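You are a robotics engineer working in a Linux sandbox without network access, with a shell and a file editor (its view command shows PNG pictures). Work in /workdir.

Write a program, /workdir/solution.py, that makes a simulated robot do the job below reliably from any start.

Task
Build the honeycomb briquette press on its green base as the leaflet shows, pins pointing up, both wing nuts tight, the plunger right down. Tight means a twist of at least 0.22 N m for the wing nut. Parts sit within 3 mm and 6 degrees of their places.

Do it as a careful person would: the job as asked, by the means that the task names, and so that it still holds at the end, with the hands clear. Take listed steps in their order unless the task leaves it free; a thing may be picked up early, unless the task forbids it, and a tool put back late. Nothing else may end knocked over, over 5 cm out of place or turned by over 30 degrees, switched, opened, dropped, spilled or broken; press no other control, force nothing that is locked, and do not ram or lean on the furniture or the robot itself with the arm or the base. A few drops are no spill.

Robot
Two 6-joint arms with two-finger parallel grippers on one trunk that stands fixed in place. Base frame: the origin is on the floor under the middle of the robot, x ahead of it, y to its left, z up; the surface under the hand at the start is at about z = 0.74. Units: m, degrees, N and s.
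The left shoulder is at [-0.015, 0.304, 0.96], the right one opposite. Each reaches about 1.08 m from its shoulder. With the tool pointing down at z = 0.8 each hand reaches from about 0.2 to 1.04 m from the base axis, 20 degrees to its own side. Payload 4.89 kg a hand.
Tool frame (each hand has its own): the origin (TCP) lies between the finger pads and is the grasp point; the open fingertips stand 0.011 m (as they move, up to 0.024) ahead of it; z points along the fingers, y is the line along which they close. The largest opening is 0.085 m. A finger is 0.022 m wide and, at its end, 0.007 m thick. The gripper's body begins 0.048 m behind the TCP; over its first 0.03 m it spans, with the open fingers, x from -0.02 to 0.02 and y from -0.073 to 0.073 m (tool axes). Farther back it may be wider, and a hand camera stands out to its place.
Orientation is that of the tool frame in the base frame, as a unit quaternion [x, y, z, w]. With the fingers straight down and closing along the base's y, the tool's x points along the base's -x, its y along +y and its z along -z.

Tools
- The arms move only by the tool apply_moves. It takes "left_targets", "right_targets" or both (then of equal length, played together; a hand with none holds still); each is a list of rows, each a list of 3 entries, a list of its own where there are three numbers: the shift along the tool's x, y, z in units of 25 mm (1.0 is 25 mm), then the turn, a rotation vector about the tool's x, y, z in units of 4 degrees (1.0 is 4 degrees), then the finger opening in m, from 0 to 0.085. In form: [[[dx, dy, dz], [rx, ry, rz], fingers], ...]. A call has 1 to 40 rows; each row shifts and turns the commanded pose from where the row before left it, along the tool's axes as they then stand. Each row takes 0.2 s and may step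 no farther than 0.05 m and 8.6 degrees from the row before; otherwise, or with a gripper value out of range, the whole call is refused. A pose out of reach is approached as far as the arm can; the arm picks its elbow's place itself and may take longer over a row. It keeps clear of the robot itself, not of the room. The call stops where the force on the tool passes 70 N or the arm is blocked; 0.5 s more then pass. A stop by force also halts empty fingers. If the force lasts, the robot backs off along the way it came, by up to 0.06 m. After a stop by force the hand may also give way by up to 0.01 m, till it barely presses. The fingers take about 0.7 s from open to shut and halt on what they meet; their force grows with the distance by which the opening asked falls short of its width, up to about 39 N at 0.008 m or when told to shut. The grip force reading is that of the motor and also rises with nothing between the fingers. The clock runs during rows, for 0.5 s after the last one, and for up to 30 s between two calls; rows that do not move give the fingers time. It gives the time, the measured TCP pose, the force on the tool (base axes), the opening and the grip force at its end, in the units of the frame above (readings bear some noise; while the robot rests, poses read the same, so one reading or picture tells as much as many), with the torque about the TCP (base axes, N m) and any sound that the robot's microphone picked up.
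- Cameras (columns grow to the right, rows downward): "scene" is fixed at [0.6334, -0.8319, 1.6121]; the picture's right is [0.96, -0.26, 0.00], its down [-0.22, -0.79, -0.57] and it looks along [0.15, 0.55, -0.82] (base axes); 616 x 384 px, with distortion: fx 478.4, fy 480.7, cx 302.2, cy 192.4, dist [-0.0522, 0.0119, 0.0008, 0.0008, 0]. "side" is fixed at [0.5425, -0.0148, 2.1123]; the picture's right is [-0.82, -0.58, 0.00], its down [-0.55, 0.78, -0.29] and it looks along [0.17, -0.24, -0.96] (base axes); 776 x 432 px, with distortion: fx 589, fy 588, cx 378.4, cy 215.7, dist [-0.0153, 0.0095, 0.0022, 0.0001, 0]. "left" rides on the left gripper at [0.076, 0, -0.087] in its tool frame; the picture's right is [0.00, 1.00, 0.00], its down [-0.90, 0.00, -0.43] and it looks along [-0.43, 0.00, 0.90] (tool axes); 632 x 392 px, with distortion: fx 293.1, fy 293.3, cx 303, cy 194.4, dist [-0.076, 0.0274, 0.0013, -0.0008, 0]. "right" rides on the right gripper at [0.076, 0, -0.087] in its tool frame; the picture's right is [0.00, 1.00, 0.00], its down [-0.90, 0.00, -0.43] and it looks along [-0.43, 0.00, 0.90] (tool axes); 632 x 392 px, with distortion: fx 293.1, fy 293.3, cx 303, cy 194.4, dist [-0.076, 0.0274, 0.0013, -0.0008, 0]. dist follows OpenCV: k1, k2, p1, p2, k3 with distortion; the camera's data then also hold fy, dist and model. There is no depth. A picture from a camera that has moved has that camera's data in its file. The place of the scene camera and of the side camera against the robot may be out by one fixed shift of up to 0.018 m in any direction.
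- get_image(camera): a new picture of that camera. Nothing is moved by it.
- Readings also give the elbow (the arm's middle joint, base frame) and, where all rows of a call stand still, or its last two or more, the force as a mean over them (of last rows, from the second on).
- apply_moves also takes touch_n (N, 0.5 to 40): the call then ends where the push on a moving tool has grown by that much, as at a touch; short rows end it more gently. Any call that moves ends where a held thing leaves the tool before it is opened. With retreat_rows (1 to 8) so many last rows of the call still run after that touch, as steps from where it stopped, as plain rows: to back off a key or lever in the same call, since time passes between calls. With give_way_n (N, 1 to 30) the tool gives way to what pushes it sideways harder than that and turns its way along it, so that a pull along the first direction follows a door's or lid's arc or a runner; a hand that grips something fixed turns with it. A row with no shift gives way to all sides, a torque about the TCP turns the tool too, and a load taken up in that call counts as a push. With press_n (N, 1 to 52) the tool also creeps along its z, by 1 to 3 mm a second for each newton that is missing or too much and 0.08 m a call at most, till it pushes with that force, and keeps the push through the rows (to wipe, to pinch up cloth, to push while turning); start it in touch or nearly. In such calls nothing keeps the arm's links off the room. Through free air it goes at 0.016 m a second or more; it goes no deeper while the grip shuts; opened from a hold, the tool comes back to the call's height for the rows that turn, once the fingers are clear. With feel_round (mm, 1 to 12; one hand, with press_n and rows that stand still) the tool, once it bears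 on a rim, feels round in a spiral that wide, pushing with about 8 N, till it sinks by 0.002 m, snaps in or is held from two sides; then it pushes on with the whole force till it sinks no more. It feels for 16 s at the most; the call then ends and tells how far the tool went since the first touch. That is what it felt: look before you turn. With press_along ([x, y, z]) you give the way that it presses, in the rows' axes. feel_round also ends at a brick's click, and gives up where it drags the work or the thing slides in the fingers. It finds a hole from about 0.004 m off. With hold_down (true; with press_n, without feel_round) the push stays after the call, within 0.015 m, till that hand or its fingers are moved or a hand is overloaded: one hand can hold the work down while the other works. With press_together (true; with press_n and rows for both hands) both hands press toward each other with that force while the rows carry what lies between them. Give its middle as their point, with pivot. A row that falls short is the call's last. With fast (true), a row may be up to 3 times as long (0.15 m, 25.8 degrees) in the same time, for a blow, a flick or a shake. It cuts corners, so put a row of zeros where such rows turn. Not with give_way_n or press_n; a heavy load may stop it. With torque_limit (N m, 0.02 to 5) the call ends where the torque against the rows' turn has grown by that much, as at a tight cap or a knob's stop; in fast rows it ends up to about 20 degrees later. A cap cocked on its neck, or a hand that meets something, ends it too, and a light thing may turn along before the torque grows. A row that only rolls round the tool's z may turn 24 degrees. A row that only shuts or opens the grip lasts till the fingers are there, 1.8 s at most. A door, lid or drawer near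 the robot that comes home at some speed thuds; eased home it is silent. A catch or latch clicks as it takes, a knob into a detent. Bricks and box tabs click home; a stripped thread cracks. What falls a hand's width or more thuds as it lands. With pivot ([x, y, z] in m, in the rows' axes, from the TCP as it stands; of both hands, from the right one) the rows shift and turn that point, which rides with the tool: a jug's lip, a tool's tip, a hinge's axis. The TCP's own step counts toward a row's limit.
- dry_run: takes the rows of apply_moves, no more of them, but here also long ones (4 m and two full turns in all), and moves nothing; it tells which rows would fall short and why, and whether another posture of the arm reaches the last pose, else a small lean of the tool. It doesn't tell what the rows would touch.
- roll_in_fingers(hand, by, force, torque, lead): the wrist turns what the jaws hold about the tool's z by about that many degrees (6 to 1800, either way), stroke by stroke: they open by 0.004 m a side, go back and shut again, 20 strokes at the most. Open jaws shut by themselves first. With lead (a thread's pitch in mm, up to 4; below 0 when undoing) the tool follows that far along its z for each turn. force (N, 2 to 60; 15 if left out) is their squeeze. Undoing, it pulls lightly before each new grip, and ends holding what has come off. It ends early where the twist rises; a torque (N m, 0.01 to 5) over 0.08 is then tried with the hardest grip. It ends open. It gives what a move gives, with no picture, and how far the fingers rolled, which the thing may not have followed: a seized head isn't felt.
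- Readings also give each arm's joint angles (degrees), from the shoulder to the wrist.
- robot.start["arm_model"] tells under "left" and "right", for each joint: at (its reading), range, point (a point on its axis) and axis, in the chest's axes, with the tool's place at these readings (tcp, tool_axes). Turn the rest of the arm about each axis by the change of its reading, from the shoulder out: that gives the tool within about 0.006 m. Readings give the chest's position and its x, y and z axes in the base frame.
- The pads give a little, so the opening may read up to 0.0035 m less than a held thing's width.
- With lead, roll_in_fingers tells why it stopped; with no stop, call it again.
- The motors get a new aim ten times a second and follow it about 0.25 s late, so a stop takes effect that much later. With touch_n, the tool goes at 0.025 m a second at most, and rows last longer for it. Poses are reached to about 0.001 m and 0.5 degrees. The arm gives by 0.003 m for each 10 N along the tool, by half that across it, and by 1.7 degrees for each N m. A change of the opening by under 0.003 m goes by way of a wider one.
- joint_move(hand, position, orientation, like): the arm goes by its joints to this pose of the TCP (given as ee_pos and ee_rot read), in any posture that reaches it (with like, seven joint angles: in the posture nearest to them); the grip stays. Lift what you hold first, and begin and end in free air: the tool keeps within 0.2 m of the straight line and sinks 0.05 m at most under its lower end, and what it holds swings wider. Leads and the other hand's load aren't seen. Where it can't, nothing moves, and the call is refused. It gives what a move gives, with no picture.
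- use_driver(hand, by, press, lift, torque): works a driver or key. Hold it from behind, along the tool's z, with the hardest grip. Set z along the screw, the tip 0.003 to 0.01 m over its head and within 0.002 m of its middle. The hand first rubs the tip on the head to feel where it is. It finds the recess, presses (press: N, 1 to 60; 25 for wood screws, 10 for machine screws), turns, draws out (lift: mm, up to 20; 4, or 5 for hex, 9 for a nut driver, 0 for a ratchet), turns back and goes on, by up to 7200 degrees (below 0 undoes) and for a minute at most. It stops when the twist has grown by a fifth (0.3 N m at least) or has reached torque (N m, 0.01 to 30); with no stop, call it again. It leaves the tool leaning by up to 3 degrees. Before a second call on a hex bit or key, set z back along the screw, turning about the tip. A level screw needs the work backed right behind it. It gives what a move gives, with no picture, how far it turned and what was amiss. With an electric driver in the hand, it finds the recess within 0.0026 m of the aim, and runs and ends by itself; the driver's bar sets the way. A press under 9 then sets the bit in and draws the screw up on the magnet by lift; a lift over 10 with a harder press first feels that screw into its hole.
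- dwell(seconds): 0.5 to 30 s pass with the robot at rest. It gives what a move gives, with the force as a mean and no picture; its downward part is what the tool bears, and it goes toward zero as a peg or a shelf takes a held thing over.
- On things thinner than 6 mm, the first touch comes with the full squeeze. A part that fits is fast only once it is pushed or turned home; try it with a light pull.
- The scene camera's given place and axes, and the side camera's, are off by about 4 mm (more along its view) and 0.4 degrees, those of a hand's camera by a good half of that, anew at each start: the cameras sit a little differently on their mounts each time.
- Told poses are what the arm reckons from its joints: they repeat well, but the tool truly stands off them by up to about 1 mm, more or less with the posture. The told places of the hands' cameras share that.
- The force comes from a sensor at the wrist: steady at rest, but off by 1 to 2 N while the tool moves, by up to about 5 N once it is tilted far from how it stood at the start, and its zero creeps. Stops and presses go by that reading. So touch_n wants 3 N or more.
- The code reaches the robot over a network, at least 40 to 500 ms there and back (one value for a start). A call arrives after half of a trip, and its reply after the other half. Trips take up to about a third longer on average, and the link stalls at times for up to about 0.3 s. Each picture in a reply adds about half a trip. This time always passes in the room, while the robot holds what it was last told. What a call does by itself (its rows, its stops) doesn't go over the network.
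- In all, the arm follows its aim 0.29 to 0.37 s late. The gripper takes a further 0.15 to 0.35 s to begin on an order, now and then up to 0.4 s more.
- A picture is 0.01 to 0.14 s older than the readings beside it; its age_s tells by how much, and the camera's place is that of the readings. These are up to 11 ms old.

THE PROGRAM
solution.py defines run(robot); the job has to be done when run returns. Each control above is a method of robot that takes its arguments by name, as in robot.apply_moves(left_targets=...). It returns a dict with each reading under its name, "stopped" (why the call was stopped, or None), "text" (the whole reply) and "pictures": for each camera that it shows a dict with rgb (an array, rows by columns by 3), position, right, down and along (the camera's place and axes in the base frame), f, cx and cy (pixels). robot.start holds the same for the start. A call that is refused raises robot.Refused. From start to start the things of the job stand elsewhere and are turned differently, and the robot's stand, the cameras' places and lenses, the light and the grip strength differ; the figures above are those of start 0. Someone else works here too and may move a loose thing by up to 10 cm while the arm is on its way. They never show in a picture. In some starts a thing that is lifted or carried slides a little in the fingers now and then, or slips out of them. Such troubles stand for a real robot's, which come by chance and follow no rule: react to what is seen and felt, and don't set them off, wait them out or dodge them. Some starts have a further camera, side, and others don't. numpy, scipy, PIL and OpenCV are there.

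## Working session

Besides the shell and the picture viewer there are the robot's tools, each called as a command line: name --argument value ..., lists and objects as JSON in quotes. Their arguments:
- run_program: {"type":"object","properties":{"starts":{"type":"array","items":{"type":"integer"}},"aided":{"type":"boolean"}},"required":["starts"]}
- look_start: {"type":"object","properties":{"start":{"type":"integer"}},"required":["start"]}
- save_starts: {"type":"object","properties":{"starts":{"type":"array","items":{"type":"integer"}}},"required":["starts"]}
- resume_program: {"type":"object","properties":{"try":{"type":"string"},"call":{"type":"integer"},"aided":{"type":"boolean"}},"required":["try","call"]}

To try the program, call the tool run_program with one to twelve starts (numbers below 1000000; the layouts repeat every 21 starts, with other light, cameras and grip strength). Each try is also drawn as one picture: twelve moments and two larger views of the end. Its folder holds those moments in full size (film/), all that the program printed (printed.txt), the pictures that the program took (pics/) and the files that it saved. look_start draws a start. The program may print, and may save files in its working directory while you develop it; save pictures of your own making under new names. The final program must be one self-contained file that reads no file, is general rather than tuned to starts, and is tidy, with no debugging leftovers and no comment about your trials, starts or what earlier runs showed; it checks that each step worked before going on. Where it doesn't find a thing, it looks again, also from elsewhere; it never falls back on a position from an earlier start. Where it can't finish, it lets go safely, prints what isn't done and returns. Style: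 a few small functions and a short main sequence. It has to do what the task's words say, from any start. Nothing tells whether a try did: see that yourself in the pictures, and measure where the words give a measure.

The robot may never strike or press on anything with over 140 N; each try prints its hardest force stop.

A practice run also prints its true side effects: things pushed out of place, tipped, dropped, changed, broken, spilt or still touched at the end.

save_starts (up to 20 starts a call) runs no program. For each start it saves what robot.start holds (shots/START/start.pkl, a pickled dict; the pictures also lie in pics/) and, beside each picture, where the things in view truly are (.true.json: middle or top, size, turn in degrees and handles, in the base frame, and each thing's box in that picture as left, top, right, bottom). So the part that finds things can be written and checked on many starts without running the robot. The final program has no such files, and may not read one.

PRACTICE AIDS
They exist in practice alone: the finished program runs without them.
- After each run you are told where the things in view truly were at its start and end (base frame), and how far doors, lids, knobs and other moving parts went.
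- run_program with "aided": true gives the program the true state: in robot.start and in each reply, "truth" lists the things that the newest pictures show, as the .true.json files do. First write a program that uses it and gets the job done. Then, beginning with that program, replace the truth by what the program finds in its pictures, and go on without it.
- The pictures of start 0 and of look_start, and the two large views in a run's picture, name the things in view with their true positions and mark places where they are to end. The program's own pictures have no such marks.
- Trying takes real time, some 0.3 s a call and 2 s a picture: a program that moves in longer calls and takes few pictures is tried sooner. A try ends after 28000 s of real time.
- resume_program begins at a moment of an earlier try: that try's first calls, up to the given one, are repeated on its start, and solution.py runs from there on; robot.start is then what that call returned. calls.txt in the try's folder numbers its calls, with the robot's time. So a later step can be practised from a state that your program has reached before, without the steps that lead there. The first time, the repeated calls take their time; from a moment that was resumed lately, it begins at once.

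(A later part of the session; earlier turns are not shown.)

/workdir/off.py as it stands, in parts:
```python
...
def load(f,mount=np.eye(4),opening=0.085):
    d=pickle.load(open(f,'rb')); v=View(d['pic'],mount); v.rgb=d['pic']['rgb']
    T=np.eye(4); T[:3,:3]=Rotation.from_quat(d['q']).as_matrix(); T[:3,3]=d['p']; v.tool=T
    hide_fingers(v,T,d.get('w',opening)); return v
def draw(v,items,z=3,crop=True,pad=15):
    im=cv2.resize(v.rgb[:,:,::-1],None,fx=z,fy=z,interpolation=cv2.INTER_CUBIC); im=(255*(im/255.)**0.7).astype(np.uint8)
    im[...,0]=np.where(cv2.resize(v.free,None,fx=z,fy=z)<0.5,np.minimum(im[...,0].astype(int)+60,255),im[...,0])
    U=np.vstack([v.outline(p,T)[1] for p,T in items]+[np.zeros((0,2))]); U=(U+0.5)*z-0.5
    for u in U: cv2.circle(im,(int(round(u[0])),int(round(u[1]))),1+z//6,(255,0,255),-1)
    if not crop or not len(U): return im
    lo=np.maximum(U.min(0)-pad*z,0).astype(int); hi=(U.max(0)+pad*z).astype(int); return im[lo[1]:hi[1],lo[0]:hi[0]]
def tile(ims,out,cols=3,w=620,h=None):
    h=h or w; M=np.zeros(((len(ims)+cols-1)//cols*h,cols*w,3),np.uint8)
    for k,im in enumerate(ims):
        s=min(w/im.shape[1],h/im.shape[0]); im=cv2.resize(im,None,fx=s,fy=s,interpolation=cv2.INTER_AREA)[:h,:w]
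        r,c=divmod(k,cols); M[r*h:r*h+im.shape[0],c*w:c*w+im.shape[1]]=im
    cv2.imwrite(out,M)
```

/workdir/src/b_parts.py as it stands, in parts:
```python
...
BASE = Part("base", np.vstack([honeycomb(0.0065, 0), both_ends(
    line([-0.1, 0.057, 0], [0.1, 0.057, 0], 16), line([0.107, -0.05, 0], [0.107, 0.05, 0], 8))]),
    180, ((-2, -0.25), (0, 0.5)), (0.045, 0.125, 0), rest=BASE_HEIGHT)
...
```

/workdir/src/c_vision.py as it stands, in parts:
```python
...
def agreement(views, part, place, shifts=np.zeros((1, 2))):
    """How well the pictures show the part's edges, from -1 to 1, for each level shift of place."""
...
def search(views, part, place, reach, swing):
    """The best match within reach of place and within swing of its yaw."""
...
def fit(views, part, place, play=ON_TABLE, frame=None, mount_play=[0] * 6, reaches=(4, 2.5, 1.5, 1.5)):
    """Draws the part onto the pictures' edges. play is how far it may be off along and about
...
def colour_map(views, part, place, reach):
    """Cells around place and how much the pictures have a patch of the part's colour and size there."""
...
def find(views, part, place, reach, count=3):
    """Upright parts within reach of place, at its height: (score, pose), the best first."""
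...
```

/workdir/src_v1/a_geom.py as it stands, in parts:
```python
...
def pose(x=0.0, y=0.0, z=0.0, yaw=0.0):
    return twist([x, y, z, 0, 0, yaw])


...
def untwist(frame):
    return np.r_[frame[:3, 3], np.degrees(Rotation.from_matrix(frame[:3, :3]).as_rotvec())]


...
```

```bash
cd /workdir && cat src/e_job.py
```

```text
# ---------------------------------------------------------------- the table

@dataclass(eq=False)
class Thing:
    """A part, where it stands (None if that is not known) and its pose in the tool's frame while it is held."""
    part: Part
    place: np.ndarray = None
    grip: np.ndarray = None


def survey(hand, place, turn=0):
    """Eight pictures from above place, all the way round."""
    hand.opening = 0.085
    views = []
    for yaw, ahead, height in ([(y, 0.04, 0.25) for y in (-45, -135)] + [(y, 0, 0.16) for y in (-135, -45, 45, 135)]
                               + [(y, 0.04, 0.25) for y in (135, 45)]):
        hand.travel(pose(*place[:3, 3], yaw + turn) @ pose(ahead, 0, height) @ DOWN, hang=0.02)
        views.append(hand.look())
    return views


def find_base(hand):
    """The base's pose and the survey that shows it. The base also serves to true up the camera's mount."""
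    views = [View(picture) for picture in hand.robot.start["pictures"].values()]
    level = pose(0.6, -0.2, 0.74 + BASE_HEIGHT)
    cells, scores = colour_map(views, BASE, level, 0.7)
    place = pose(*cells.reshape(-1, 2)[scores.argmax()], level[2, 3])
    for turn in (0, 20):
        views = survey(hand, place, turn)
        for score, base in find(views, BASE, place, 0.1 + turn / 100, 1):
            if score > 0.5:
                return true_up(hand, views, pose(*base[:3, 3], wrap(yaw_of(base), 180))), views
    raise Trouble("the base was not found")


def true_up(hand, views, base):
    """Feels for the base's height, and fits the base and the camera's mount together."""
    options = dict(mount_play=[0.003] * 3 + [0.4] * 3, reaches=(6, 4, 2.5, 1.5, 1.5))
    base = fit(views, BASE, base, **options)
    spot = base @ pose(0.055, 0, fingertip(0)) @ DOWN
    hand.opening = 0
    hand.move(raised(spot, 0.06), raised(spot, 0.008))
    if hand.move(raised(spot, -0.01), step=0.001, touch_n=4):
        raise Trouble("the base was not felt")
    base = fit(views, BASE, raised(base, hand.tool[2, 3] - spot[2, 3]), **options)
    hand.mount = views[0].mount
    log('base', untwist(base), untwist(hand.mount))
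    return base


class Bench:
    """The base and the parts around it."""

    def __init__(self, hand):
        self.hand = hand
        self.base, views = find_base(hand)
        self.table = raised(self.base, -BASE_HEIGHT)
        self.things = [Thing(part) for part in [PLATE, BARREL, COLLAR, PLUNGER, NUT, NUT] + [PIN] * len(HOLES)]
        self.plate, self.barrel, self.collar, self.plunger = self.things[:4]
        self.nuts, self.pins = self.things[4:6], self.things[6:]
        score, slots = find_rack(views, raised(self.table, PIN.rest), 0.33)
        log('rack', score)
        for pin, slot in zip(self.pins, slots if score > 0.25 else []):
            pin.place = fit(views, PIN, slot)
        for thing in self.things[:6]:
            self.spot(thing, views)

    def spot(self, thing, views):
        """Finds the thing in a survey, apart from others of its kind."""
        part = thing.part
        taken = [other.place for other in self.things if other.part is part and other.place is not None]
        found = [result for rest in {part.rest, 0} for result in find(views, part, raised(self.table, rest), 0.36, 8)
                 if all(apart(result[1], place) > 0.015 for place in taken)]
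        score, place = max(found, key=lambda result: result[0], default=(0, None))
        log('spot', part.name, score, None if place is None else untwist(place))
        thing.place = place if score > (0.47 if part.colour else 0.3) else None

    def locate(self, thing):
        """Looks for a thing whose place is not known, from other sides if need be."""
        for turn in (0, 20, -20):
            if thing.place is None:
                self.spot(thing, survey(self.hand, self.base, turn))
        if thing.place is None:
            raise Trouble("it was not found")

    def points(self, but):
        """Points all over the base and the other things."""
        return np.vstack([apply(self.base, BASE.surface())] + [
            apply(thing.place, thing.part.surface()) for thing in self.things
            if thing is not but and thing.place is not None])

    def easiest(self, thing, places, grasp, opening):
        """The place at which the hand has room and reach for this grasp, with its camera toward the press."""
        points = self.points(thing)

        def ease(place):
            tool = place @ grasp
            roll = abs(wrist_roll(tool))
            margin = min(room(tool, opening, points), spare_reach(tool) / 3, (160 - roll) / 1000, 0.015)
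            return margin - 0.02 * apart(tool @ pose(0.08), self.base) - 5e-6 * roll
        best = max(places, key=ease)
        log('easiest', thing.part.name, untwist(best), 'room %.4f spare %.3f roll %.0f' % (room(best @ grasp, opening, points), spare_reach(best @ grasp), wrist_roll(best @ grasp)))
        return best


# ---------------------------------------------------------------- gripping and placing

@dataclass
class Way:
    """How a part is held and set down."""
    tips: np.ndarray            # where the fingertips go on the part
    width: float                # of the part between them
    opening: float              # on the way to it
    release: float              # on letting go
    entry: float                # height over its seat from which it may meet something
    slack: float                # a touch this near to its seat means that it is in
    above: float = 0.02         # how far over the entry it is measured in the hand
    turns: tuple = (0, 180)     # about the part's axis, for other grasps of the same kind
    play: tuple = (0.002, 0.001, 0.001, 1, 3, 1)

    @property
    def grasp(self):
        return self.tips @ pose(z=fingertip(self.width)) @ DOWN

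    def around(self, place):
        return [place @ pose(yaw=turn) for turn in self.turns]

    def room_at(self, place, points):
        """The gap that the best of its grasps leaves to these points."""
        return max(room(turned @ self.grasp, self.opening, points) for turned in self.around(place))


NUT_PLAY = (0.002, 0.0003, 0.0003, 0, 1, 0)
BY_EAR = Way(pose(0.066, 0, 0.001), 0.032, 0.046, 0.042, entry=0.026, slack=0.003)
BY_SHANK = Way(pose(z=0.061), 0.012, 0.026, 0.016, entry=0.02, slack=0.008, above=0.07, turns=(0,))
BY_WALL = Way(pose(0, 0.0462, 0.05), 0.004, 0.02, 0.008, entry=0.066, slack=0.002)
BY_WINGS = Way(pose(z=0.0165), 0.0045, 0.014, 0.009, entry=0.016, slack=0.0115, play=NUT_PLAY)
BY_ONE_WING = Way(pose(0.021, 0, 0.016), 0.004, 0.009, 0.012, entry=0.004, slack=0.003, play=NUT_PLAY)
BY_WING_TIPS = Way(pose(0, -0.007, 0.0155, -90), 0.037, 0.045, 0.045, entry=0.004, slack=0.003)
BY_RIM = Way(twist([0, 0.0515, 0.018, -28, 0, 0]), 0.005, 0.02, 0.012, entry=0.014, slack=0.004,
             turns=range(0, 360, 15))
BY_HANDLE = Way(pose(z=0.117, yaw=90), 0.022, 0.04, 0.036, entry=0.092, slack=0.003)


def take(bench, thing, way):
    """Looks at the thing from just above it, goes down by touch and grips it."""
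    hand, part = bench.hand, thing.part
    bench.locate(thing)
    place, thing.place = bench.easiest(thing, way.around(thing.place), way.grasp, way.opening), None
    hand.opening = way.opening
    hand.travel(raised(place @ way.grasp @ pose(z=-0.03), 0.012))
    hand.settle(place @ way.grasp @ pose(z=-0.03))
    views = [hand.look()]
    log('before', untwist(place)); old = place
    place = fit(views, part, search(views, part, place, 0.003, 3))
    log('relook', part.name, agreement(views, part, place), mm(inverse(old) @ place))
    if agreement(views, part, place)[0] < 0.25:
        raise Trouble("it is no longer there")
    if not hand.move(place @ way.grasp, step=0.004, touch_n=8):
        raise Trouble("the fingers met something")
    hand.fingers(0)
    if abs(hand.width - way.width) > 0.0025:
        raise Trouble("the fingers did not close on it properly")
    thing.place, thing.grip = place, inverse(hand.tool) @ place


def measure_grip(hand, thing, way):
    """Sees how the thing sits in the fingers now."""
    views = [hand.look()]
    place = fit(views, thing.part, hand.tool @ thing.grip, way.play, hand.tool)
    log('in hand', thing.part.name, agreement(views, thing.part, place), mm(inverse(hand.tool) @ place @ inverse(thing.grip)), 'w', hand.width, 'F', hand.force, hand.torque)
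    thing.grip = inverse(hand.tool) @ place


def lower(hand, goal, way):
    """Lowers what is held by touch, feeling round where it bears on a rim; tells whether it went in."""
    hand.settle(raised(goal, way.entry + 0.004))
    for _ in range(3):
        left = hand.aim[2, 3] - goal[2, 3] + 0.006
        hand.move(raised(hand.aim, -left), step=max(left / 35, 0.001), touch_n=6)
        log('lowered', mm(inverse(goal) @ hand.tool), 'dz %.1f' % (1e3 * (hand.tool[2, 3] - goal[2, 3])), hand.force)
        if hand.tool[2, 3] - goal[2, 3] < way.slack:
            return True
        hand.follow([hand.aim] * 3, press_n=8, feel_round=3, press_along=list(-hand.tool[2, :3]))
        log('felt', mm(inverse(goal) @ hand.tool), 'dz %.1f' % (1e3 * (hand.tool[2, 3] - goal[2, 3])), hand.force)
        hand.rise(0.004)
    return False


def set_down(bench, thing, way, seats):
    """Carries the held thing to the easiest of the seats and lowers it there."""
    hand = bench.hand
    seat = bench.easiest(thing, seats, inverse(thing.grip), way.release)
    if not hand.rise(0.03, step=0.008):
        raise Trouble("it did not come up")
    for _ in range(3):
        hand.travel(raised(seat, way.entry + way.above) @ inverse(thing.grip), max(inverse(thing.grip)[2, 3], 0.035))
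        measure_grip(hand, thing, way)
        if lower(hand, seat @ inverse(thing.grip), way):
            thing.place, thing.grip = seat, None
            return
    raise Trouble("it does not go in")


def let_go(hand, way):
    hand.fingers(way.release)
    hand.move(hand.aim @ pose(z=-0.05), step=0.01)


def check(hand, thing):
    """Sees that the thing stands where it was put."""
    views = [hand.look()]
    place = fit(views, thing.part, thing.place, [0.003] * 3 + [2] * 3)
    log('placed', thing.part.name, agreement(views, thing.part, place), mm(inverse(thing.place) @ place))


def back_off(bench, thing, way):
    """Puts back what is still held, and lifts the hand clear."""
    hand = bench.hand
    if thing.grip is not None and hand.width > 0.002:
        set_down(bench, thing, way, [thing.place])
    elif thing.grip is not None:
        log('LOST', thing.part.name, untwist(hand.tool))
        thing.place = thing.grip = None
    let_go(hand, way)


def install(bench, thing, way, seats, finish=None):
    """Brings the thing to one of the seats, starting over where that goes wrong."""
    for _ in range(4):
        try:
            take(bench, thing, way)
            set_down(bench, thing, way, seats)
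            break
        except Trouble as trouble:
            log('TROUBLE', thing.part.name, trouble)
            print(f"{thing.part.name}: {trouble}")
            back_off(bench, thing, way)
    else:
        raise Trouble(f"the {thing.part.name} could not be set in place")
    if finish:
        finish(bench, thing)
    let_go(bench.hand, way)
    check(bench.hand, thing)


# ---------------------------------------------------------------- the wing nuts

PITCH = 0.00125
TIGHT = 0.45                    # N m, as read while turning
NUT_SEAT = 0.011                # on the barrel's ear, over the base


def half_turn(hand, axis):
    """Turns the nut on by half a turn; tells whether it came tight on the way."""
    idle = hand.torque[2]
    helix = [axis @ pose(z=PITCH * angle / 360, yaw=angle) for angle in range(15, 181, 15)]
    if hand.follow(helix, loaded=True, torque_limit=0.25) and hand.torque[2] - idle < 0.2:
        return False
    for _ in range(12):
        hand.follow([hand.aim @ pose(yaw=turn) for turn in (1.5, 3)], loaded=True)
        if hand.torque[2] - idle > TIGHT:
            return True
    raise Trouble("the nut neither runs freely nor comes tight")


def regrip(hand, axis):
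    """Opens, rises over the wings, turns back and grips the nut again."""
    hand.opening = BY_WINGS.release
    up = raised(axis, 0.013)
    back = [up @ pose(yaw=angle) for angle in [180, *range(180, -1, -20), 0]]
    hand.follow([hand.aim] * 4 + back + [raised(axis, 0.006), axis])
    hand.fingers(0)
    if abs(hand.width - BY_WINGS.width) > 0.002 or hand.tool[2, 3] - axis[2, 3] > 0.003:
        raise Trouble("the fingers missed the wings")


def screw_down(bench, nut):
    """Screws the held nut down its stud till it is tight. The fingertips stay above the stud."""
    hand = bench.hand
    seated = (nut.place @ BY_WINGS.grasp)[2, 3]
    axis = pose(*hand.aim[:3, 3], heading(-hand.aim[:3, 0])) @ DOWN
    for _ in range(24):
        start = hand.tool
        if half_turn(hand, axis):
            log('tight', _, 'dz %.1f' % (1e3 * (hand.tool[2, 3] - seated)))
            nut.place = pose(*nut.place[:3, 3], heading(-hand.tool[:3, 0]))
            return
        axis[:2, 3] = (start[:2, 3] + hand.tool[:2, 3]) / 2
        axis[2, 3] = max(axis[2, 3] - PITCH / 2, seated + 0.0008)
        regrip(hand, axis)
    raise Trouble("the nut does not come tight")


def stud_seat(bench, side):
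    """A nut's seat, turned so that the wrist has half a turn ahead of it."""
    spot = apply(bench.base, [side * STUD, 0, NUT_SEAT])
    return pose(*spot, heading(spot - SHOULDER) + 40)


# ---------------------------------------------------------------- the job

def clear_nut(bench, nut):
    """Moves a nut outward if the base, or later the barrel, would keep the hand from it."""
    bench.locate(nut)
    press = apply(bench.base, np.vstack([BASE.surface(), BARREL.surface() + [0, 0, 0.006]]))
    if apart(nut.place, bench.base) < 0.115 or BY_WINGS.room_at(nut.place, press) < 0.006:
        points = bench.points(nut)
        bearing = heading(nut.place[:3, 3] - bench.base[:3, 3])
        spots = [pose(*bench.table[:3, 3], bearing + swing) @ pose(radius)
                 for swing in range(-45, 46, 15) for radius in (0.125, 0.155)]
        gaps = [np.linalg.norm(points[:, :2] - spot[:2, 3], axis=1).min() for spot in spots]
        way = max((BY_ONE_WING, BY_WING_TIPS), key=lambda way: min(way.room_at(nut.place, points), 0.003))
        install(bench, nut, way, [spot for spot, gap in zip(spots, gaps) if gap >= min(max(gaps), 0.04)])


def clear_plunger(bench, spot):
    """Moves the plunger to spot if the hand would meet it at the nuts."""
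    bench.locate(bench.plunger)
    points = apply(bench.plunger.place, PLUNGER.surface())
    places = [stud_seat(bench, side) @ pose(yaw=yaw) for side in (-1, 1) for yaw in range(0, 360, 20)]
    gap = min([room(place @ BY_WINGS.grasp, BY_WINGS.opening, points) for place in places]
              + [BY_WINGS.room_at(nut.place, points) for nut in bench.nuts])
    log('plunger gap', gap)
    if gap < 0.008:
        bearing = heading(spot[:3, 3] - bench.base[:3, 3])
        install(bench, bench.plunger, BY_HANDLE, BY_HANDLE.around(pose(*spot[:3, 3], bearing)))


def run(robot):
    hand = Hand(robot)
    bench = Bench(hand)
    base = bench.base
    for nut in bench.nuts:
        clear_nut(bench, nut)
    install(bench, bench.plate, BY_EAR, BY_EAR.around(base))
    for pin, hole, yaw in zip(bench.pins, HOLES, (30, 30, -90, -30, 30, -90, 30)):
        install(bench, pin, BY_SHANK, [base @ pose(*hole[:2], -0.014, yaw)])
    bench.locate(bench.barrel)
    vacated = bench.barrel.place
    install(bench, bench.barrel, BY_WALL, BY_WALL.around(raised(base, 0.006)))
    clear_plunger(bench, vacated)
    for nut, side in zip(bench.nuts, (1, -1)):
        install(bench, nut, BY_WINGS, [stud_seat(bench, side)], screw_down)
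    install(bench, bench.collar, BY_RIM, BY_RIM.around(raised(base, 0.064)))
    install(bench, bench.plunger, BY_HANDLE, BY_HANDLE.around(raised(base, 0.006)))
    hand.rise(0.1)
```

```bash
cd /workdir && ls runs && for s in 0 1 5 17; do echo "== $s"; grep -n -B6 -A4 -E "LOST" runs/014_start$s/log.txt | cut -c1-260 | head -40; done
```

```text
002_start0
003_start0
004_start0
005_start0
005_start1
005_start10
005_start11
005_start2
005_start3
005_start4
005_start5
005_start6
005_start7
005_start8
005_start9
006_start0
007_start0
008_start0
009_start0
010_start0
011_start0
012_start0
013_start0
014_start0
014_start1
014_start13
014_start17
014_start5
014_start7
== 0
376-  #275 apply 9 {'touch_n': 8} t631.9 [0.887, -0.5538, 0.7807] F [-0.1, -0.2, -0.3] T [-0.02, -0.05, 0.0] w 0.0141 0.1 q6 100.6 
377-  #276 apply 2  t633.7 [0.887, -0.5538, 0.7807] F [-0.2, -0.4, -0.4] T [0.01, -0.03, 0.01] w 0.0046 35.9 q6 100.6 
378-easiest wing nut [ 0.7507 -0.437   0.7735  0.      0.     38.592 ] room 0.0161 spare 0.226 roll 50
379-  #277 apply 5  t635.5 [0.887, -0.554, 0.8107] F [0.0, 0.4, -0.6] T [-0.09, -0.02, -0.03] w 0.0046 36.2 q6 100.6 
380-  #278 apply 29  t640.0 [0.8025, -0.4813, 0.9329] F [0.4, -0.2, -0.8] T [-0.04, 0.02, -0.02] w 0.0 31.3 q6 5.4 heard: thud stopped in row 20 (right hand): the held thing left the tool; the commanded pose is now the measured one
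381-TROUBLE wing nut the hand did not get to its goal
382:LOST wing nut [   0.8025   -0.4813    0.9329  -31.9798 -176.787    -0.    ]
383-  #279 apply 2  t641.6 [0.8023, -0.4813, 0.9344] F [-0.3, 0.4, -0.1] T [-0.09, -0.09, -0.02] w 0.0099 0.0 q6 5.9 
384-  #280 apply 7  t643.8 [0.8022, -0.4812, 0.9849] F [-0.1, -0.4, -1.0] T [0.04, -0.03, -0.03] w 0.0099 0.1 q6 5.9 
385-  #281 apply 7  t646.1 [0.841, -0.4026, 1.0121] F [-0.6, 0.1, -0.6] T [-0.06, -0.12, 0.0] w 0.0847 0.0 q6 36.5 
386-  #282 picture
== 1
112-relook pin [0.3804] [-0.7 -0.9 0.0 | 0.0 0.0 -0.0]
113-  #79 apply 9 {'touch_n': 8} t182.4 [0.6503, -0.2857, 0.8302] F [0.5, 0.0, 0.7] T [0.02, 0.06, 0.01] w 0.0264 0.0 q6 -38.7 
114-  #80 apply 2  t184.1 [0.6502, -0.2857, 0.8302] F [0.3, 0.0, 0.1] T [0.03, 0.06, 0.0] w 0.012 23.6 q6 -38.7 
115-easiest pin [ 0.8485 -0.3396  0.7473  0.      0.     74.7535] room 0.0409 spare 0.124 roll 79
116-  #81 apply 5  t186.2 [0.6501, -0.2866, 0.86] F [0.7, 0.2, 0.3] T [-0.02, 0.11, -0.01] w 0.0 17.6 q6 -38.8 stopped in row 5 (right hand): the held thing left the tool; the commanded pose is now the measured one
117-TROUBLE pin it did not come up
118:LOST pin [   0.6501   -0.2866    0.86     59.5592 -169.8607   -0.1799]
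119-  #82 apply 2  t187.8 [0.6501, -0.2866, 0.8599] F [0.5, -0.1, 0.4] T [0.02, 0.06, 0.0] w 0.016 0.1 q6 -38.8 
120-  #83 apply 6  t189.8 [0.6494, -0.2864, 0.9101] F [0.4, 0.2, -0.2] T [-0.04, 0.03, -0.05] w 0.016 0.0 q6 -38.8 
121-  #84 apply 17  t194.2 [0.8765, -0.3676, 1.0113] F [0.1, 0.3, 0.7] T [-0.05, -0.01, -0.01] w 0.0848 0.1 q6 39.0 
122-  #85 picture
--
290-  #207 apply 9 {'touch_n': 8} t423.1 [0.8011, -0.1653, 0.8302] F [0.3, 0.1, 0.6] T [0.0, 0.02, -0.02] w 0.026 0.2 q6 -30.6 
291-  #208 apply 2  t424.6 [0.8011, -0.1653, 0.8303] F [0.2, 0.2, 0.6] T [-0.02, 0.01, -0.01] w 0.012 23.2 q6 -30.6 
292-easiest pin [ 0.8755 -0.3469  0.7473  0.      0.     74.7535] room 0.0007 spare 0.097 roll 80
293-  #209 apply 5  t426.4 [0.8009, -0.1653, 0.8599] F [0.1, -0.2, -0.9] T [0.03, 0.01, -0.04] w 0.012 24.2 q6 -30.6 
294-  #210 apply 14  t429.5 [0.8693, -0.3332, 0.9814] F [-0.2, 0.9, 0.6] T [-0.14, -0.03, -0.02] w 0.0 19.4 q6 -76.2 heard: thud stopped in row 13 (right hand): the held thing left the tool; the commanded pose is now the measured one
295-TROUBLE pin the hand did not get to its goal
296:LOST pin [   0.8693   -0.3332    0.9814 -106.621   144.7384    0.5394]
297-  #211 apply 2  t431.1 [0.87, -0.3341, 0.9801] F [0.7, 0.0, 0.0] T [-0.01, 0.09, -0.04] w 0.016 0.0 q6 -76.1 
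298-  #212 apply 7  t433.2 [0.8701, -0.334, 1.0293] F [0.1, -0.4, 0.7] T [0.06, 0.02, -0.02] w 0.016 0.1 q6 -76.1 
299-  #213 apply 18  t437.6 [0.8763, -0.3692, 1.0115] F [0.5, 0.4, -0.1] T [-0.07, 0.09, -0.02] w 0.0852 0.1 q6 39.3 
300-  #214 picture
== 5
252-relook pin [0.3321] [-1.3 0.0 0.0 | 0.0 0.0 -0.0]
253-  #177 apply 9 {'touch_n': 8} t400.9 [0.7683, -0.1289, 0.832] F [-0.1, -0.1, 0.5] T [0.0, -0.02, 0.0] w 0.0256 0.0 q6 -34.5 
254-  #178 apply 2  t402.6 [0.7682, -0.1289, 0.8321] F [0.0, 0.0, 0.4] T [0.02, 0.0, 0.01] w 0.012 33.2 q6 -34.6 
255-easiest pin [ 0.876  -0.3467  0.7499  0.      0.     74.9007] room 0.0007 spare 0.097 roll 80
256-  #179 apply 5  t404.8 [0.7683, -0.1291, 0.8626] F [0.3, 0.0, -0.4] T [-0.02, 0.04, -0.01] w 0.0 26.2 q6 -34.6 stopped in row 5 (right hand): the held thing left the tool; the commanded pose is now the measured one
257-TROUBLE pin it did not come up
258:LOST pin [   0.7683   -0.1291    0.8626   71.6197 -165.0131    0.1799]
259-  #180 apply 2  t406.4 [0.7683, -0.1291, 0.8626] F [0.2, 0.1, -0.4] T [-0.02, 0.03, 0.01] w 0.0161 0.0 q6 -34.6 
260-  #181 apply 7  t408.5 [0.7682, -0.1291, 0.9123] F [0.2, 0.1, -0.3] T [-0.03, 0.03, 0.01] w 0.0161 0.1 q6 -34.6 
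261-  #182 apply 18  t412.8 [0.8769, -0.3673, 1.0142] F [-0.3, 0.2, -0.1] T [-0.06, -0.08, 0.0] w 0.0848 0.0 q6 39.2 
262-  #183 picture
== 17
131-  #92 apply 9 {'touch_n': 8} t216.8 [0.6719, -0.2775, 0.83] F [-0.2, -0.3, 0.3] T [0.04, -0.04, 0.02] w 0.0256 0.0 q6 -20.4 
132-  #93 apply 2  t218.7 [0.6719, -0.2775, 0.8301] F [-0.2, -0.2, 0.4] T [0.05, -0.04, 0.02] w 0.012 42.8 q6 -20.4 
133-easiest pin [  0.8058  -0.347    0.7475   0.       0.     -44.987 ] room 0.0062 spare 0.167 roll -40
134-  #94 apply 5  t220.6 [0.6717, -0.2776, 0.8603] F [-0.3, 0.0, -0.4] T [-0.01, -0.04, 0.0] w 0.0021 1.4 q6 -20.4 
135-  #95 apply 16  t221.7 [0.6719, -0.278, 0.8613] F [0.4, -0.3, 0.8] T [0.02, 0.04, 0.01] w 0.0 34.7 q6 -20.4 stopped in row 2 (right hand): the held thing left the tool; the commanded pose is now the measured one
136-TROUBLE pin the hand did not get to its goal
137:LOST pin [  0.6719  -0.278    0.8613 -33.0965 176.8145   0.1799]
138-  #96 apply 2  t223.4 [0.6715, -0.2773, 0.8612] F [0.0, -0.4, 0.1] T [0.06, 0.0, 0.01] w 0.016 0.0 q6 -20.4 
139-  #97 apply 7  t225.7 [0.6714, -0.2775, 0.9114] F [0.1, 0.1, -0.6] T [-0.02, 0.0, 0.01] w 0.016 0.1 q6 -20.4 
140-  #98 apply 15  t229.6 [0.8412, -0.402, 1.0102] F [-0.4, 0.1, -0.1] T [-0.03, -0.05, 0.01] w 0.0853 0.0 q6 36.7 
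141-  #99 picture
```

```bash
cd /workdir && cat truth.py show.py zoom.py && head -30 runs/014_start13/log.txt | cut -c1-200 && python3 -c "
import json
d=json.load(open('shots/13/pics/000_scene.true.json'))
print(type(d)); 
for t in (d if isinstance(d,list) else d.get('things',d)): print(str(t)[:260])
"
```

```text
import json,glob
def truth(s):
    T=[]
    for f in glob.glob(f'/workdir/shots/{s}/pics/*.true.json'):
        for t in json.load(open(f))['things']:
            if not any(t['name']==u['name'] and t['centre']==u['centre'] for u in T): T.append(t)
    return T
if __name__=='__main__':
    names=set()
    for s in range(20):
        T=truth(s); names|={t['name'] for t in T}
    print(names)
    for n in ['lifting plate','red press barrel','yellow filling collar','black plunger','wing nut']:
        print(n)
        for s in range(20):
            print('  ',s,[(t['centre'],t['yaw'],t['tilt']) for t in truth(s) if t['name']==n])
    for s in range(20):
        P=sorted([(t['centre'],t['yaw']) for t in truth(s) if t['name']=='core pin'])
        print(s,len(P),P[0],P[-1])
import sys,pickle,cv2,numpy as np
from off import tile
d=sys.argv[1]; ims=[]
for n in sys.argv[2:]:
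    im=pickle.load(open(f'/workdir/runs/{d}/p%03d.pkl'%int(n),'rb'))['pic']['rgb'][:,:,::-1]
    im=(255*(im/255.)**0.75).astype(np.uint8).copy(); cv2.putText(im,n,(4,16),0,0.6,(0,255,255),1); ims.append(im)
tile(ims,'/workdir/v/a.png',min(3,len(ims)),632,392)
import sys,pickle,cv2,numpy as np
from off import tile
d=sys.argv[1]; x0,y0,x1,y1=map(int,sys.argv[2].split(',')); ims=[]
for n in sys.argv[3:]:
    im=pickle.load(open(f'/workdir/runs/{d}/p%03d.pkl'%int(n),'rb'))['pic']['rgb'][y0:y1,x0:x1,::-1]
    s=400/im.shape[1]; im=cv2.resize((255*(im/255.)**0.7).astype(np.uint8),None,fx=s,fy=s,interpolation=cv2.INTER_CUBIC); cv2.putText(im,n,(4,16),0,0.6,(0,255,255),1); ims.append(im)
tile(ims,'/workdir/v/a.png',min(4,len(ims)),400,ims[0].shape[0])
  #1 apply 16  t4.2 [0.8289, -0.4053, 1.0124] F [-0.1, 0.0, -0.2] T [-0.02, -0.01, -0.02] w 0.0852 0.0 q6 36.0 
  #2 picture
  #3 apply 15  t8.3 [0.7733, -0.4058, 1.0129] F [-0.2, 0.0, 0.3] T [0.0, -0.03, 0.01] w 0.0852 0.1 q6 125.1 
  #4 picture
  #5 apply 7  t10.8 [0.8005, -0.3768, 0.9224] F [-0.2, 0.7, 0.4] T [-0.11, -0.01, 0.0] w 0.0852 0.1 q6 127.6 
  #6 picture
  #7 apply 15  t14.9 [0.8004, -0.3766, 0.9222] F [0.0, 0.0, 0.3] T [-0.01, 0.02, 0.01] w 0.0852 0.2 q6 38.1 
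  #8 picture
  #9 apply 15  t19.0 [0.801, -0.3767, 0.9229] F [-0.5, 0.3, -0.4] T [-0.05, -0.07, 0.01] w 0.0852 0.1 q6 -52.0 
  #10 picture
  #11 apply 15  t23.0 [0.8011, -0.3766, 0.9219] F [0.0, 0.1, 0.2] T [-0.02, 0.0, 0.01] w 0.0852 0.0 q6 -142.0 
  #12 picture
  #13 apply 8  t25.7 [0.7728, -0.3488, 1.012] F [-0.4, 0.2, 0.3] T [-0.04, -0.06, 0.0] w 0.0852 0.0 q6 -140.0 
  #14 picture
  #15 apply 15  t29.8 [0.8293, -0.3488, 1.0123] F [-0.7, 0.1, -0.1] T [-0.05, -0.09, 0.01] w 0.0852 0.0 q6 -49.9 
  #16 picture
  #17 apply 9  t33.5 [0.8585, -0.3362, 0.7931] F [-0.5, 0.4, 0.5] T [-0.07, -0.07, 0.02] w 0.0 19.4 q6 -48.4 
  #18 apply 19 {'touch_n': 4} t36.2 [0.8588, -0.3364, 0.786] F [-0.5, 0.2, 0.8] T [-0.06, -0.06, 0.0] w 0.0 19.3 q6 -48.4 stopped in row 10 (right hand): TOUCH
base [ 0.822  -0.375   0.7623  0.      0.     44.6999] [-0.0014 -0.0049  0.0001 -0.4851 -0.1982  0.0064]
rack 0.26538745
spot lifting plate 0.4329318009004076 [  0.8775  -0.1578   0.7403   0.       0.     -43.4672]
spot barrel 0.5091026409142675 [  0.5869  -0.4508   0.7403   0.       0.     -52.0512]
spot collar 0.6006773032852916 [ 0.998  -0.3042  0.7403  0.      0.      0.112 ]
spot plunger 0.5223437251969931 [ 0.7672 -0.6266  0.7403  0.      0.     82.0544]
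spot wing nut 0.37589615740641313 [ 0.991  -0.2532  0.7403  0.      0.     51.1787]
spot wing nut 0.37589615740641313 [ 0.991  -0.2532  0.7403  0.      0.     51.1787]
  #19 apply 22  t71.4 [0.8506, -0.4034, 1.0125] F [-0.5, 0.6, 0.2] T [-0.11, -0.08, 0.01] w 0.0848 0.0 q6 36.6 
  #20 picture
  #21 apply 15  t75.5 [0.7943, -0.4036, 1.0124] F [-0.3, -0.3, 0.0] T [0.04, -0.04, -0.01] w 0.0848 0.1 q6 125.5 
  #22 picture
<class 'dict'>
{'name': 'lifting plate', 'centre': [0.867, -0.166, 0.757], 'size': [0.206, 0.103, 0.006], 'yaw': -43.0, 'tilt': 0, 'foot_top_z': [0.754, 0.76], 'box': [256, 148, 341, 179]}
{'name': 'core pin', 'centre': [0.785, -0.233, 0.789], 'size': [0.012, 0.012, 0.086], 'yaw': -155.0, 'tilt': 0, 'foot_top_z': [0.746, 0.832], 'box': [269, 161, 276, 190]}
{'name': 'core pin', 'centre': [0.756, -0.247, 0.789], 'size': [0.012, 0.012, 0.086], 'yaw': -155.0, 'tilt': 0, 'foot_top_z': [0.746, 0.832], 'box': [258, 169, 265, 197]}
{'name': 'core pin', 'centre': [0.727, -0.261, 0.789], 'size': [0.012, 0.012, 0.086], 'yaw': -155.0, 'tilt': 0, 'foot_top_z': [0.746, 0.832], 'box': [247, 176, 254, 204]}
{'name': 'core pin', 'centre': [0.698, -0.274, 0.789], 'size': [0.012, 0.012, 0.086], 'yaw': -155.0, 'tilt': 0, 'foot_top_z': [0.746, 0.832], 'box': [235, 184, 243, 213]}
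{'name': 'core pin', 'centre': [0.669, -0.288, 0.789], 'size': [0.012, 0.012, 0.086], 'yaw': -155.0, 'tilt': 0, 'foot_top_z': [0.746, 0.832], 'box': [222, 192, 231, 221]}
{'name': 'core pin', 'centre': [0.64, -0.302, 0.789], 'size': [0.012, 0.012, 0.086], 'yaw': -155.0, 'tilt': 0, 'foot_top_z': [0.746, 0.832], 'box': [209, 200, 219, 230]}
{'name': 'core pin', 'centre': [0.612, -0.315, 0.789], 'size': [0.012, 0.012, 0.086], 'yaw': -155.0, 'tilt': 0, 'foot_top_z': [0.746, 0.832], 'box': [195, 208, 206, 238]}
{'name': 'red press barrel', 'centre': [0.588, -0.46, 0.775], 'size': [0.206, 0.096, 0.07], 'yaw': -52.0, 'tilt': 0, 'foot_top_z': [0.74, 0.81], 'box': [163, 257, 262, 336]}
{'name': 'yellow filling collar', 'centre': [1.008, -0.302, 0.757], 'size': [0.124, 0.124, 0.034], 'yaw': 122.0, 'tilt': 0, 'foot_top_z': [0.74, 0.774], 'box': [353, 161, 410, 207]}
{'name': 'black plunger', 'centre': [0.776, -0.625, 0.811], 'size': [0.088, 0.1, 0.143], 'yaw': -97.0, 'tilt': 0, 'foot_top_z': [0.74, 0.883], 'box': [322, 285, 391, 374]}
{'name': 'wing nut', 'centre': [0.969, -0.488, 0.752], 'size': [0.036, 0.018, 0.024], 'yaw': -90.0, 'tilt': 0, 'foot_top_z': [0.74, 0.764], 'box': [404, 241, 417, 258]}
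{'name': 'wing nut', 'centre': [0.94, -0.408, 0.752], 'size': [0.036, 0.018, 0.024], 'yaw': 156.0, 'tilt': 0, 'foot_top_z': [0.74, 0.764], 'box': [367, 222, 386, 235]}
{'name': 'white geared roller', 'centre': [0.472, -0.57, 0.769], 'size': [0.042, 0.042, 0.158], 'yaw': 135.0, 'tilt': 90, 'foot_top_z': [0.745, 0.792], 'box': [120, 323, 194, 394]}
{'name': 'red geared roller', 'centre': [0.409, -0.523, 0.769], 'size': [0.042, 0.042, 0.181], 'yaw': -45.0, 'tilt': 90, 'foot_top_z': [0.745, 0.792], 'box': [76, 305, 154, 394]}
{'name': 'yellow guard plate', 'centre': [0.545, -0.608, 0.781], 'size': [0.101, 0.004, 0.07], 'yaw': -135.0, 'tilt': 0, 'foot_top_z': [0.746, 0.816], 'box': [181, 335, 224, 394]}
```

```bash
cd /workdir && cat > t5.py <<'E'
from off import *
V=[load('runs/014_start13/p%03d.pkl'%n) for n in range(2,17,2)]
tr=pose(0.8135,-0.3746,0.762,45)
print('at truth',agreement(V,BASE,tr))
place=pose(0.801,-0.3768,0.762)
cells,sc=colour_map(V,BASE,place,0.1); print(cells.reshape(-1,2)[sc.argmax()],sc.max())
for s,b in find(V,BASE,place,0.1,3): print(s,untwist(b),agreement(V,BASE,b))
b=fit(V,BASE,search(V,BASE,place,0.03,90)); print(untwist(b),agreement(V,BASE,b))
tile([draw(v,[(BASE,tr)],crop=False,z=2) for v in V[:4]],'v/a.png',2,800,496)
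E
python3 t5.py
```

```text
at truth [0.018]
[ 0.816  -0.3768] 0.9388607
0.5890796953681028 [ 0.8188 -0.375   0.762   0.      0.     44.8383] [0.2439]
[ 0.8188 -0.375   0.762   0.      0.     44.8383] [0.2439]
```

View /workdir/v/a.png

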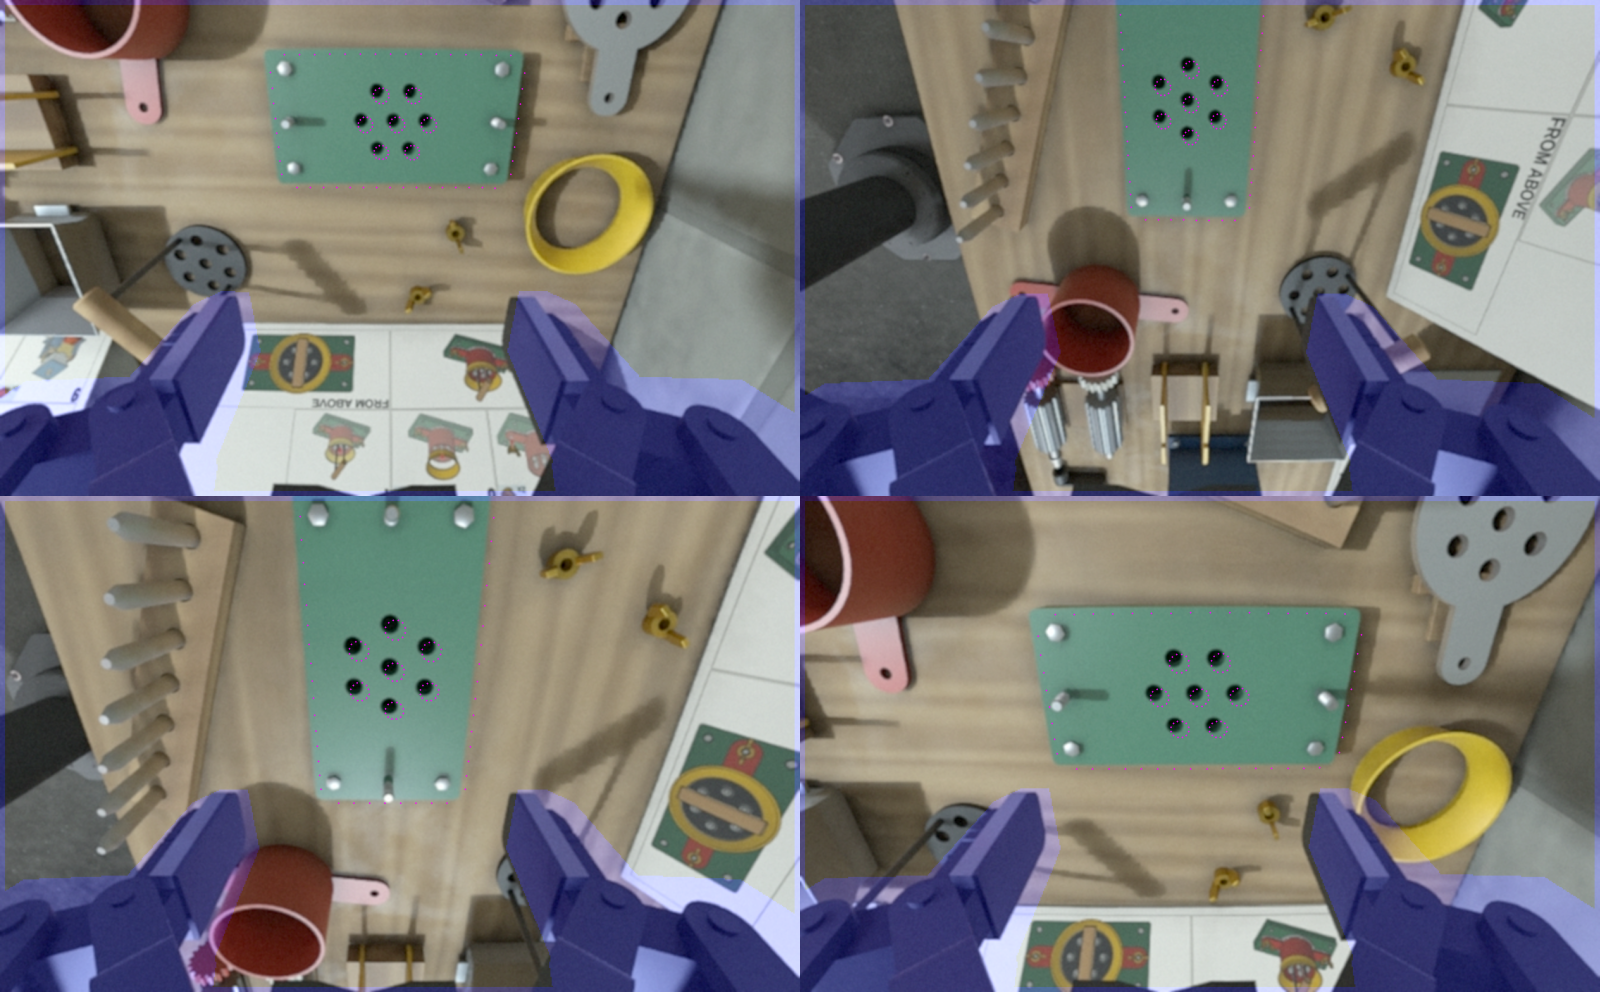

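```bash
cd /workdir && python3 show.py 014_start1 214 216 218 220 222 224 && grep -n -E "lowered|felt|in hand|placed" runs/014_start0/log.txt | tail -14 | cut -c1-200
```

```text
367:placed wing nut [0.5712] [1.3 -0.1 -1.7 | 0.3 -1.7 1.0]
416:in hand wing nut [0.492] [-0.1 0.3 0.0 | 0.0 0.2 0.0] w 0.0046 F [-0.6  0.1 -0.4] [-0.04 -0.09  0.  ]
421:lowered [-0.3 0.0 -7.7 | 0.2 -0.0 -0.1] dz 7.7 [ 0.   0.1 -0.2]
467:placed wing nut [0.5467] [0.3 0.1 -1.1 | 0.3 1.2 1.1]
482:in hand collar [0.748] [-1.3 -0.8 0.5 | -0.6 0.2 -0.4] w 0.0061 F [-1.1 -0.9  1.4] [ 0.24 -0.17  0.11]
487:lowered [-0.3 -0.1 -1.5 | 0.2 0.1 0.3] dz 1.4 [-1.  -1.2  2.5]
491:placed collar [0.8654] [0.3 -0.9 -0.1 | 0.1 0.1 0.0]
506:in hand plunger [0.6225] [0.4 -0.5 0.3 | -0.2 -0.2 -0.1] w 0.0217 F [-0.3  0.3 -4.2] [-0.09 -0.06 -0.02]
511:lowered [0.6 -0.5 -72.3 | 0.1 -0.2 0.0] dz 72.3 [-0.3  0.1 -2.4]
513:felt [-0.0 -1.7 -68.9 | 0.7 1.8 -3.7] dz 68.9 [1.1 2.8 4.4]
516:lowered [-0.1 -1.4 -68.8 | 0.9 1.5 -3.8] dz 68.8 [ 0.5  1.2 -2.8]
518:felt [-1.0 -1.2 -68.2 | 1.4 1.7 -6.4] dz 68.2 [0.  2.5 4.1]
521:lowered [-3.6 -1.7 -0.0 | 0.9 1.4 -4.8] dz 0.0 [ 0.6  1.9 -2.3]
525:placed plunger [0.3662] [-0.0 2.2 -0.6 | -0.4 0.2 3.7]
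```

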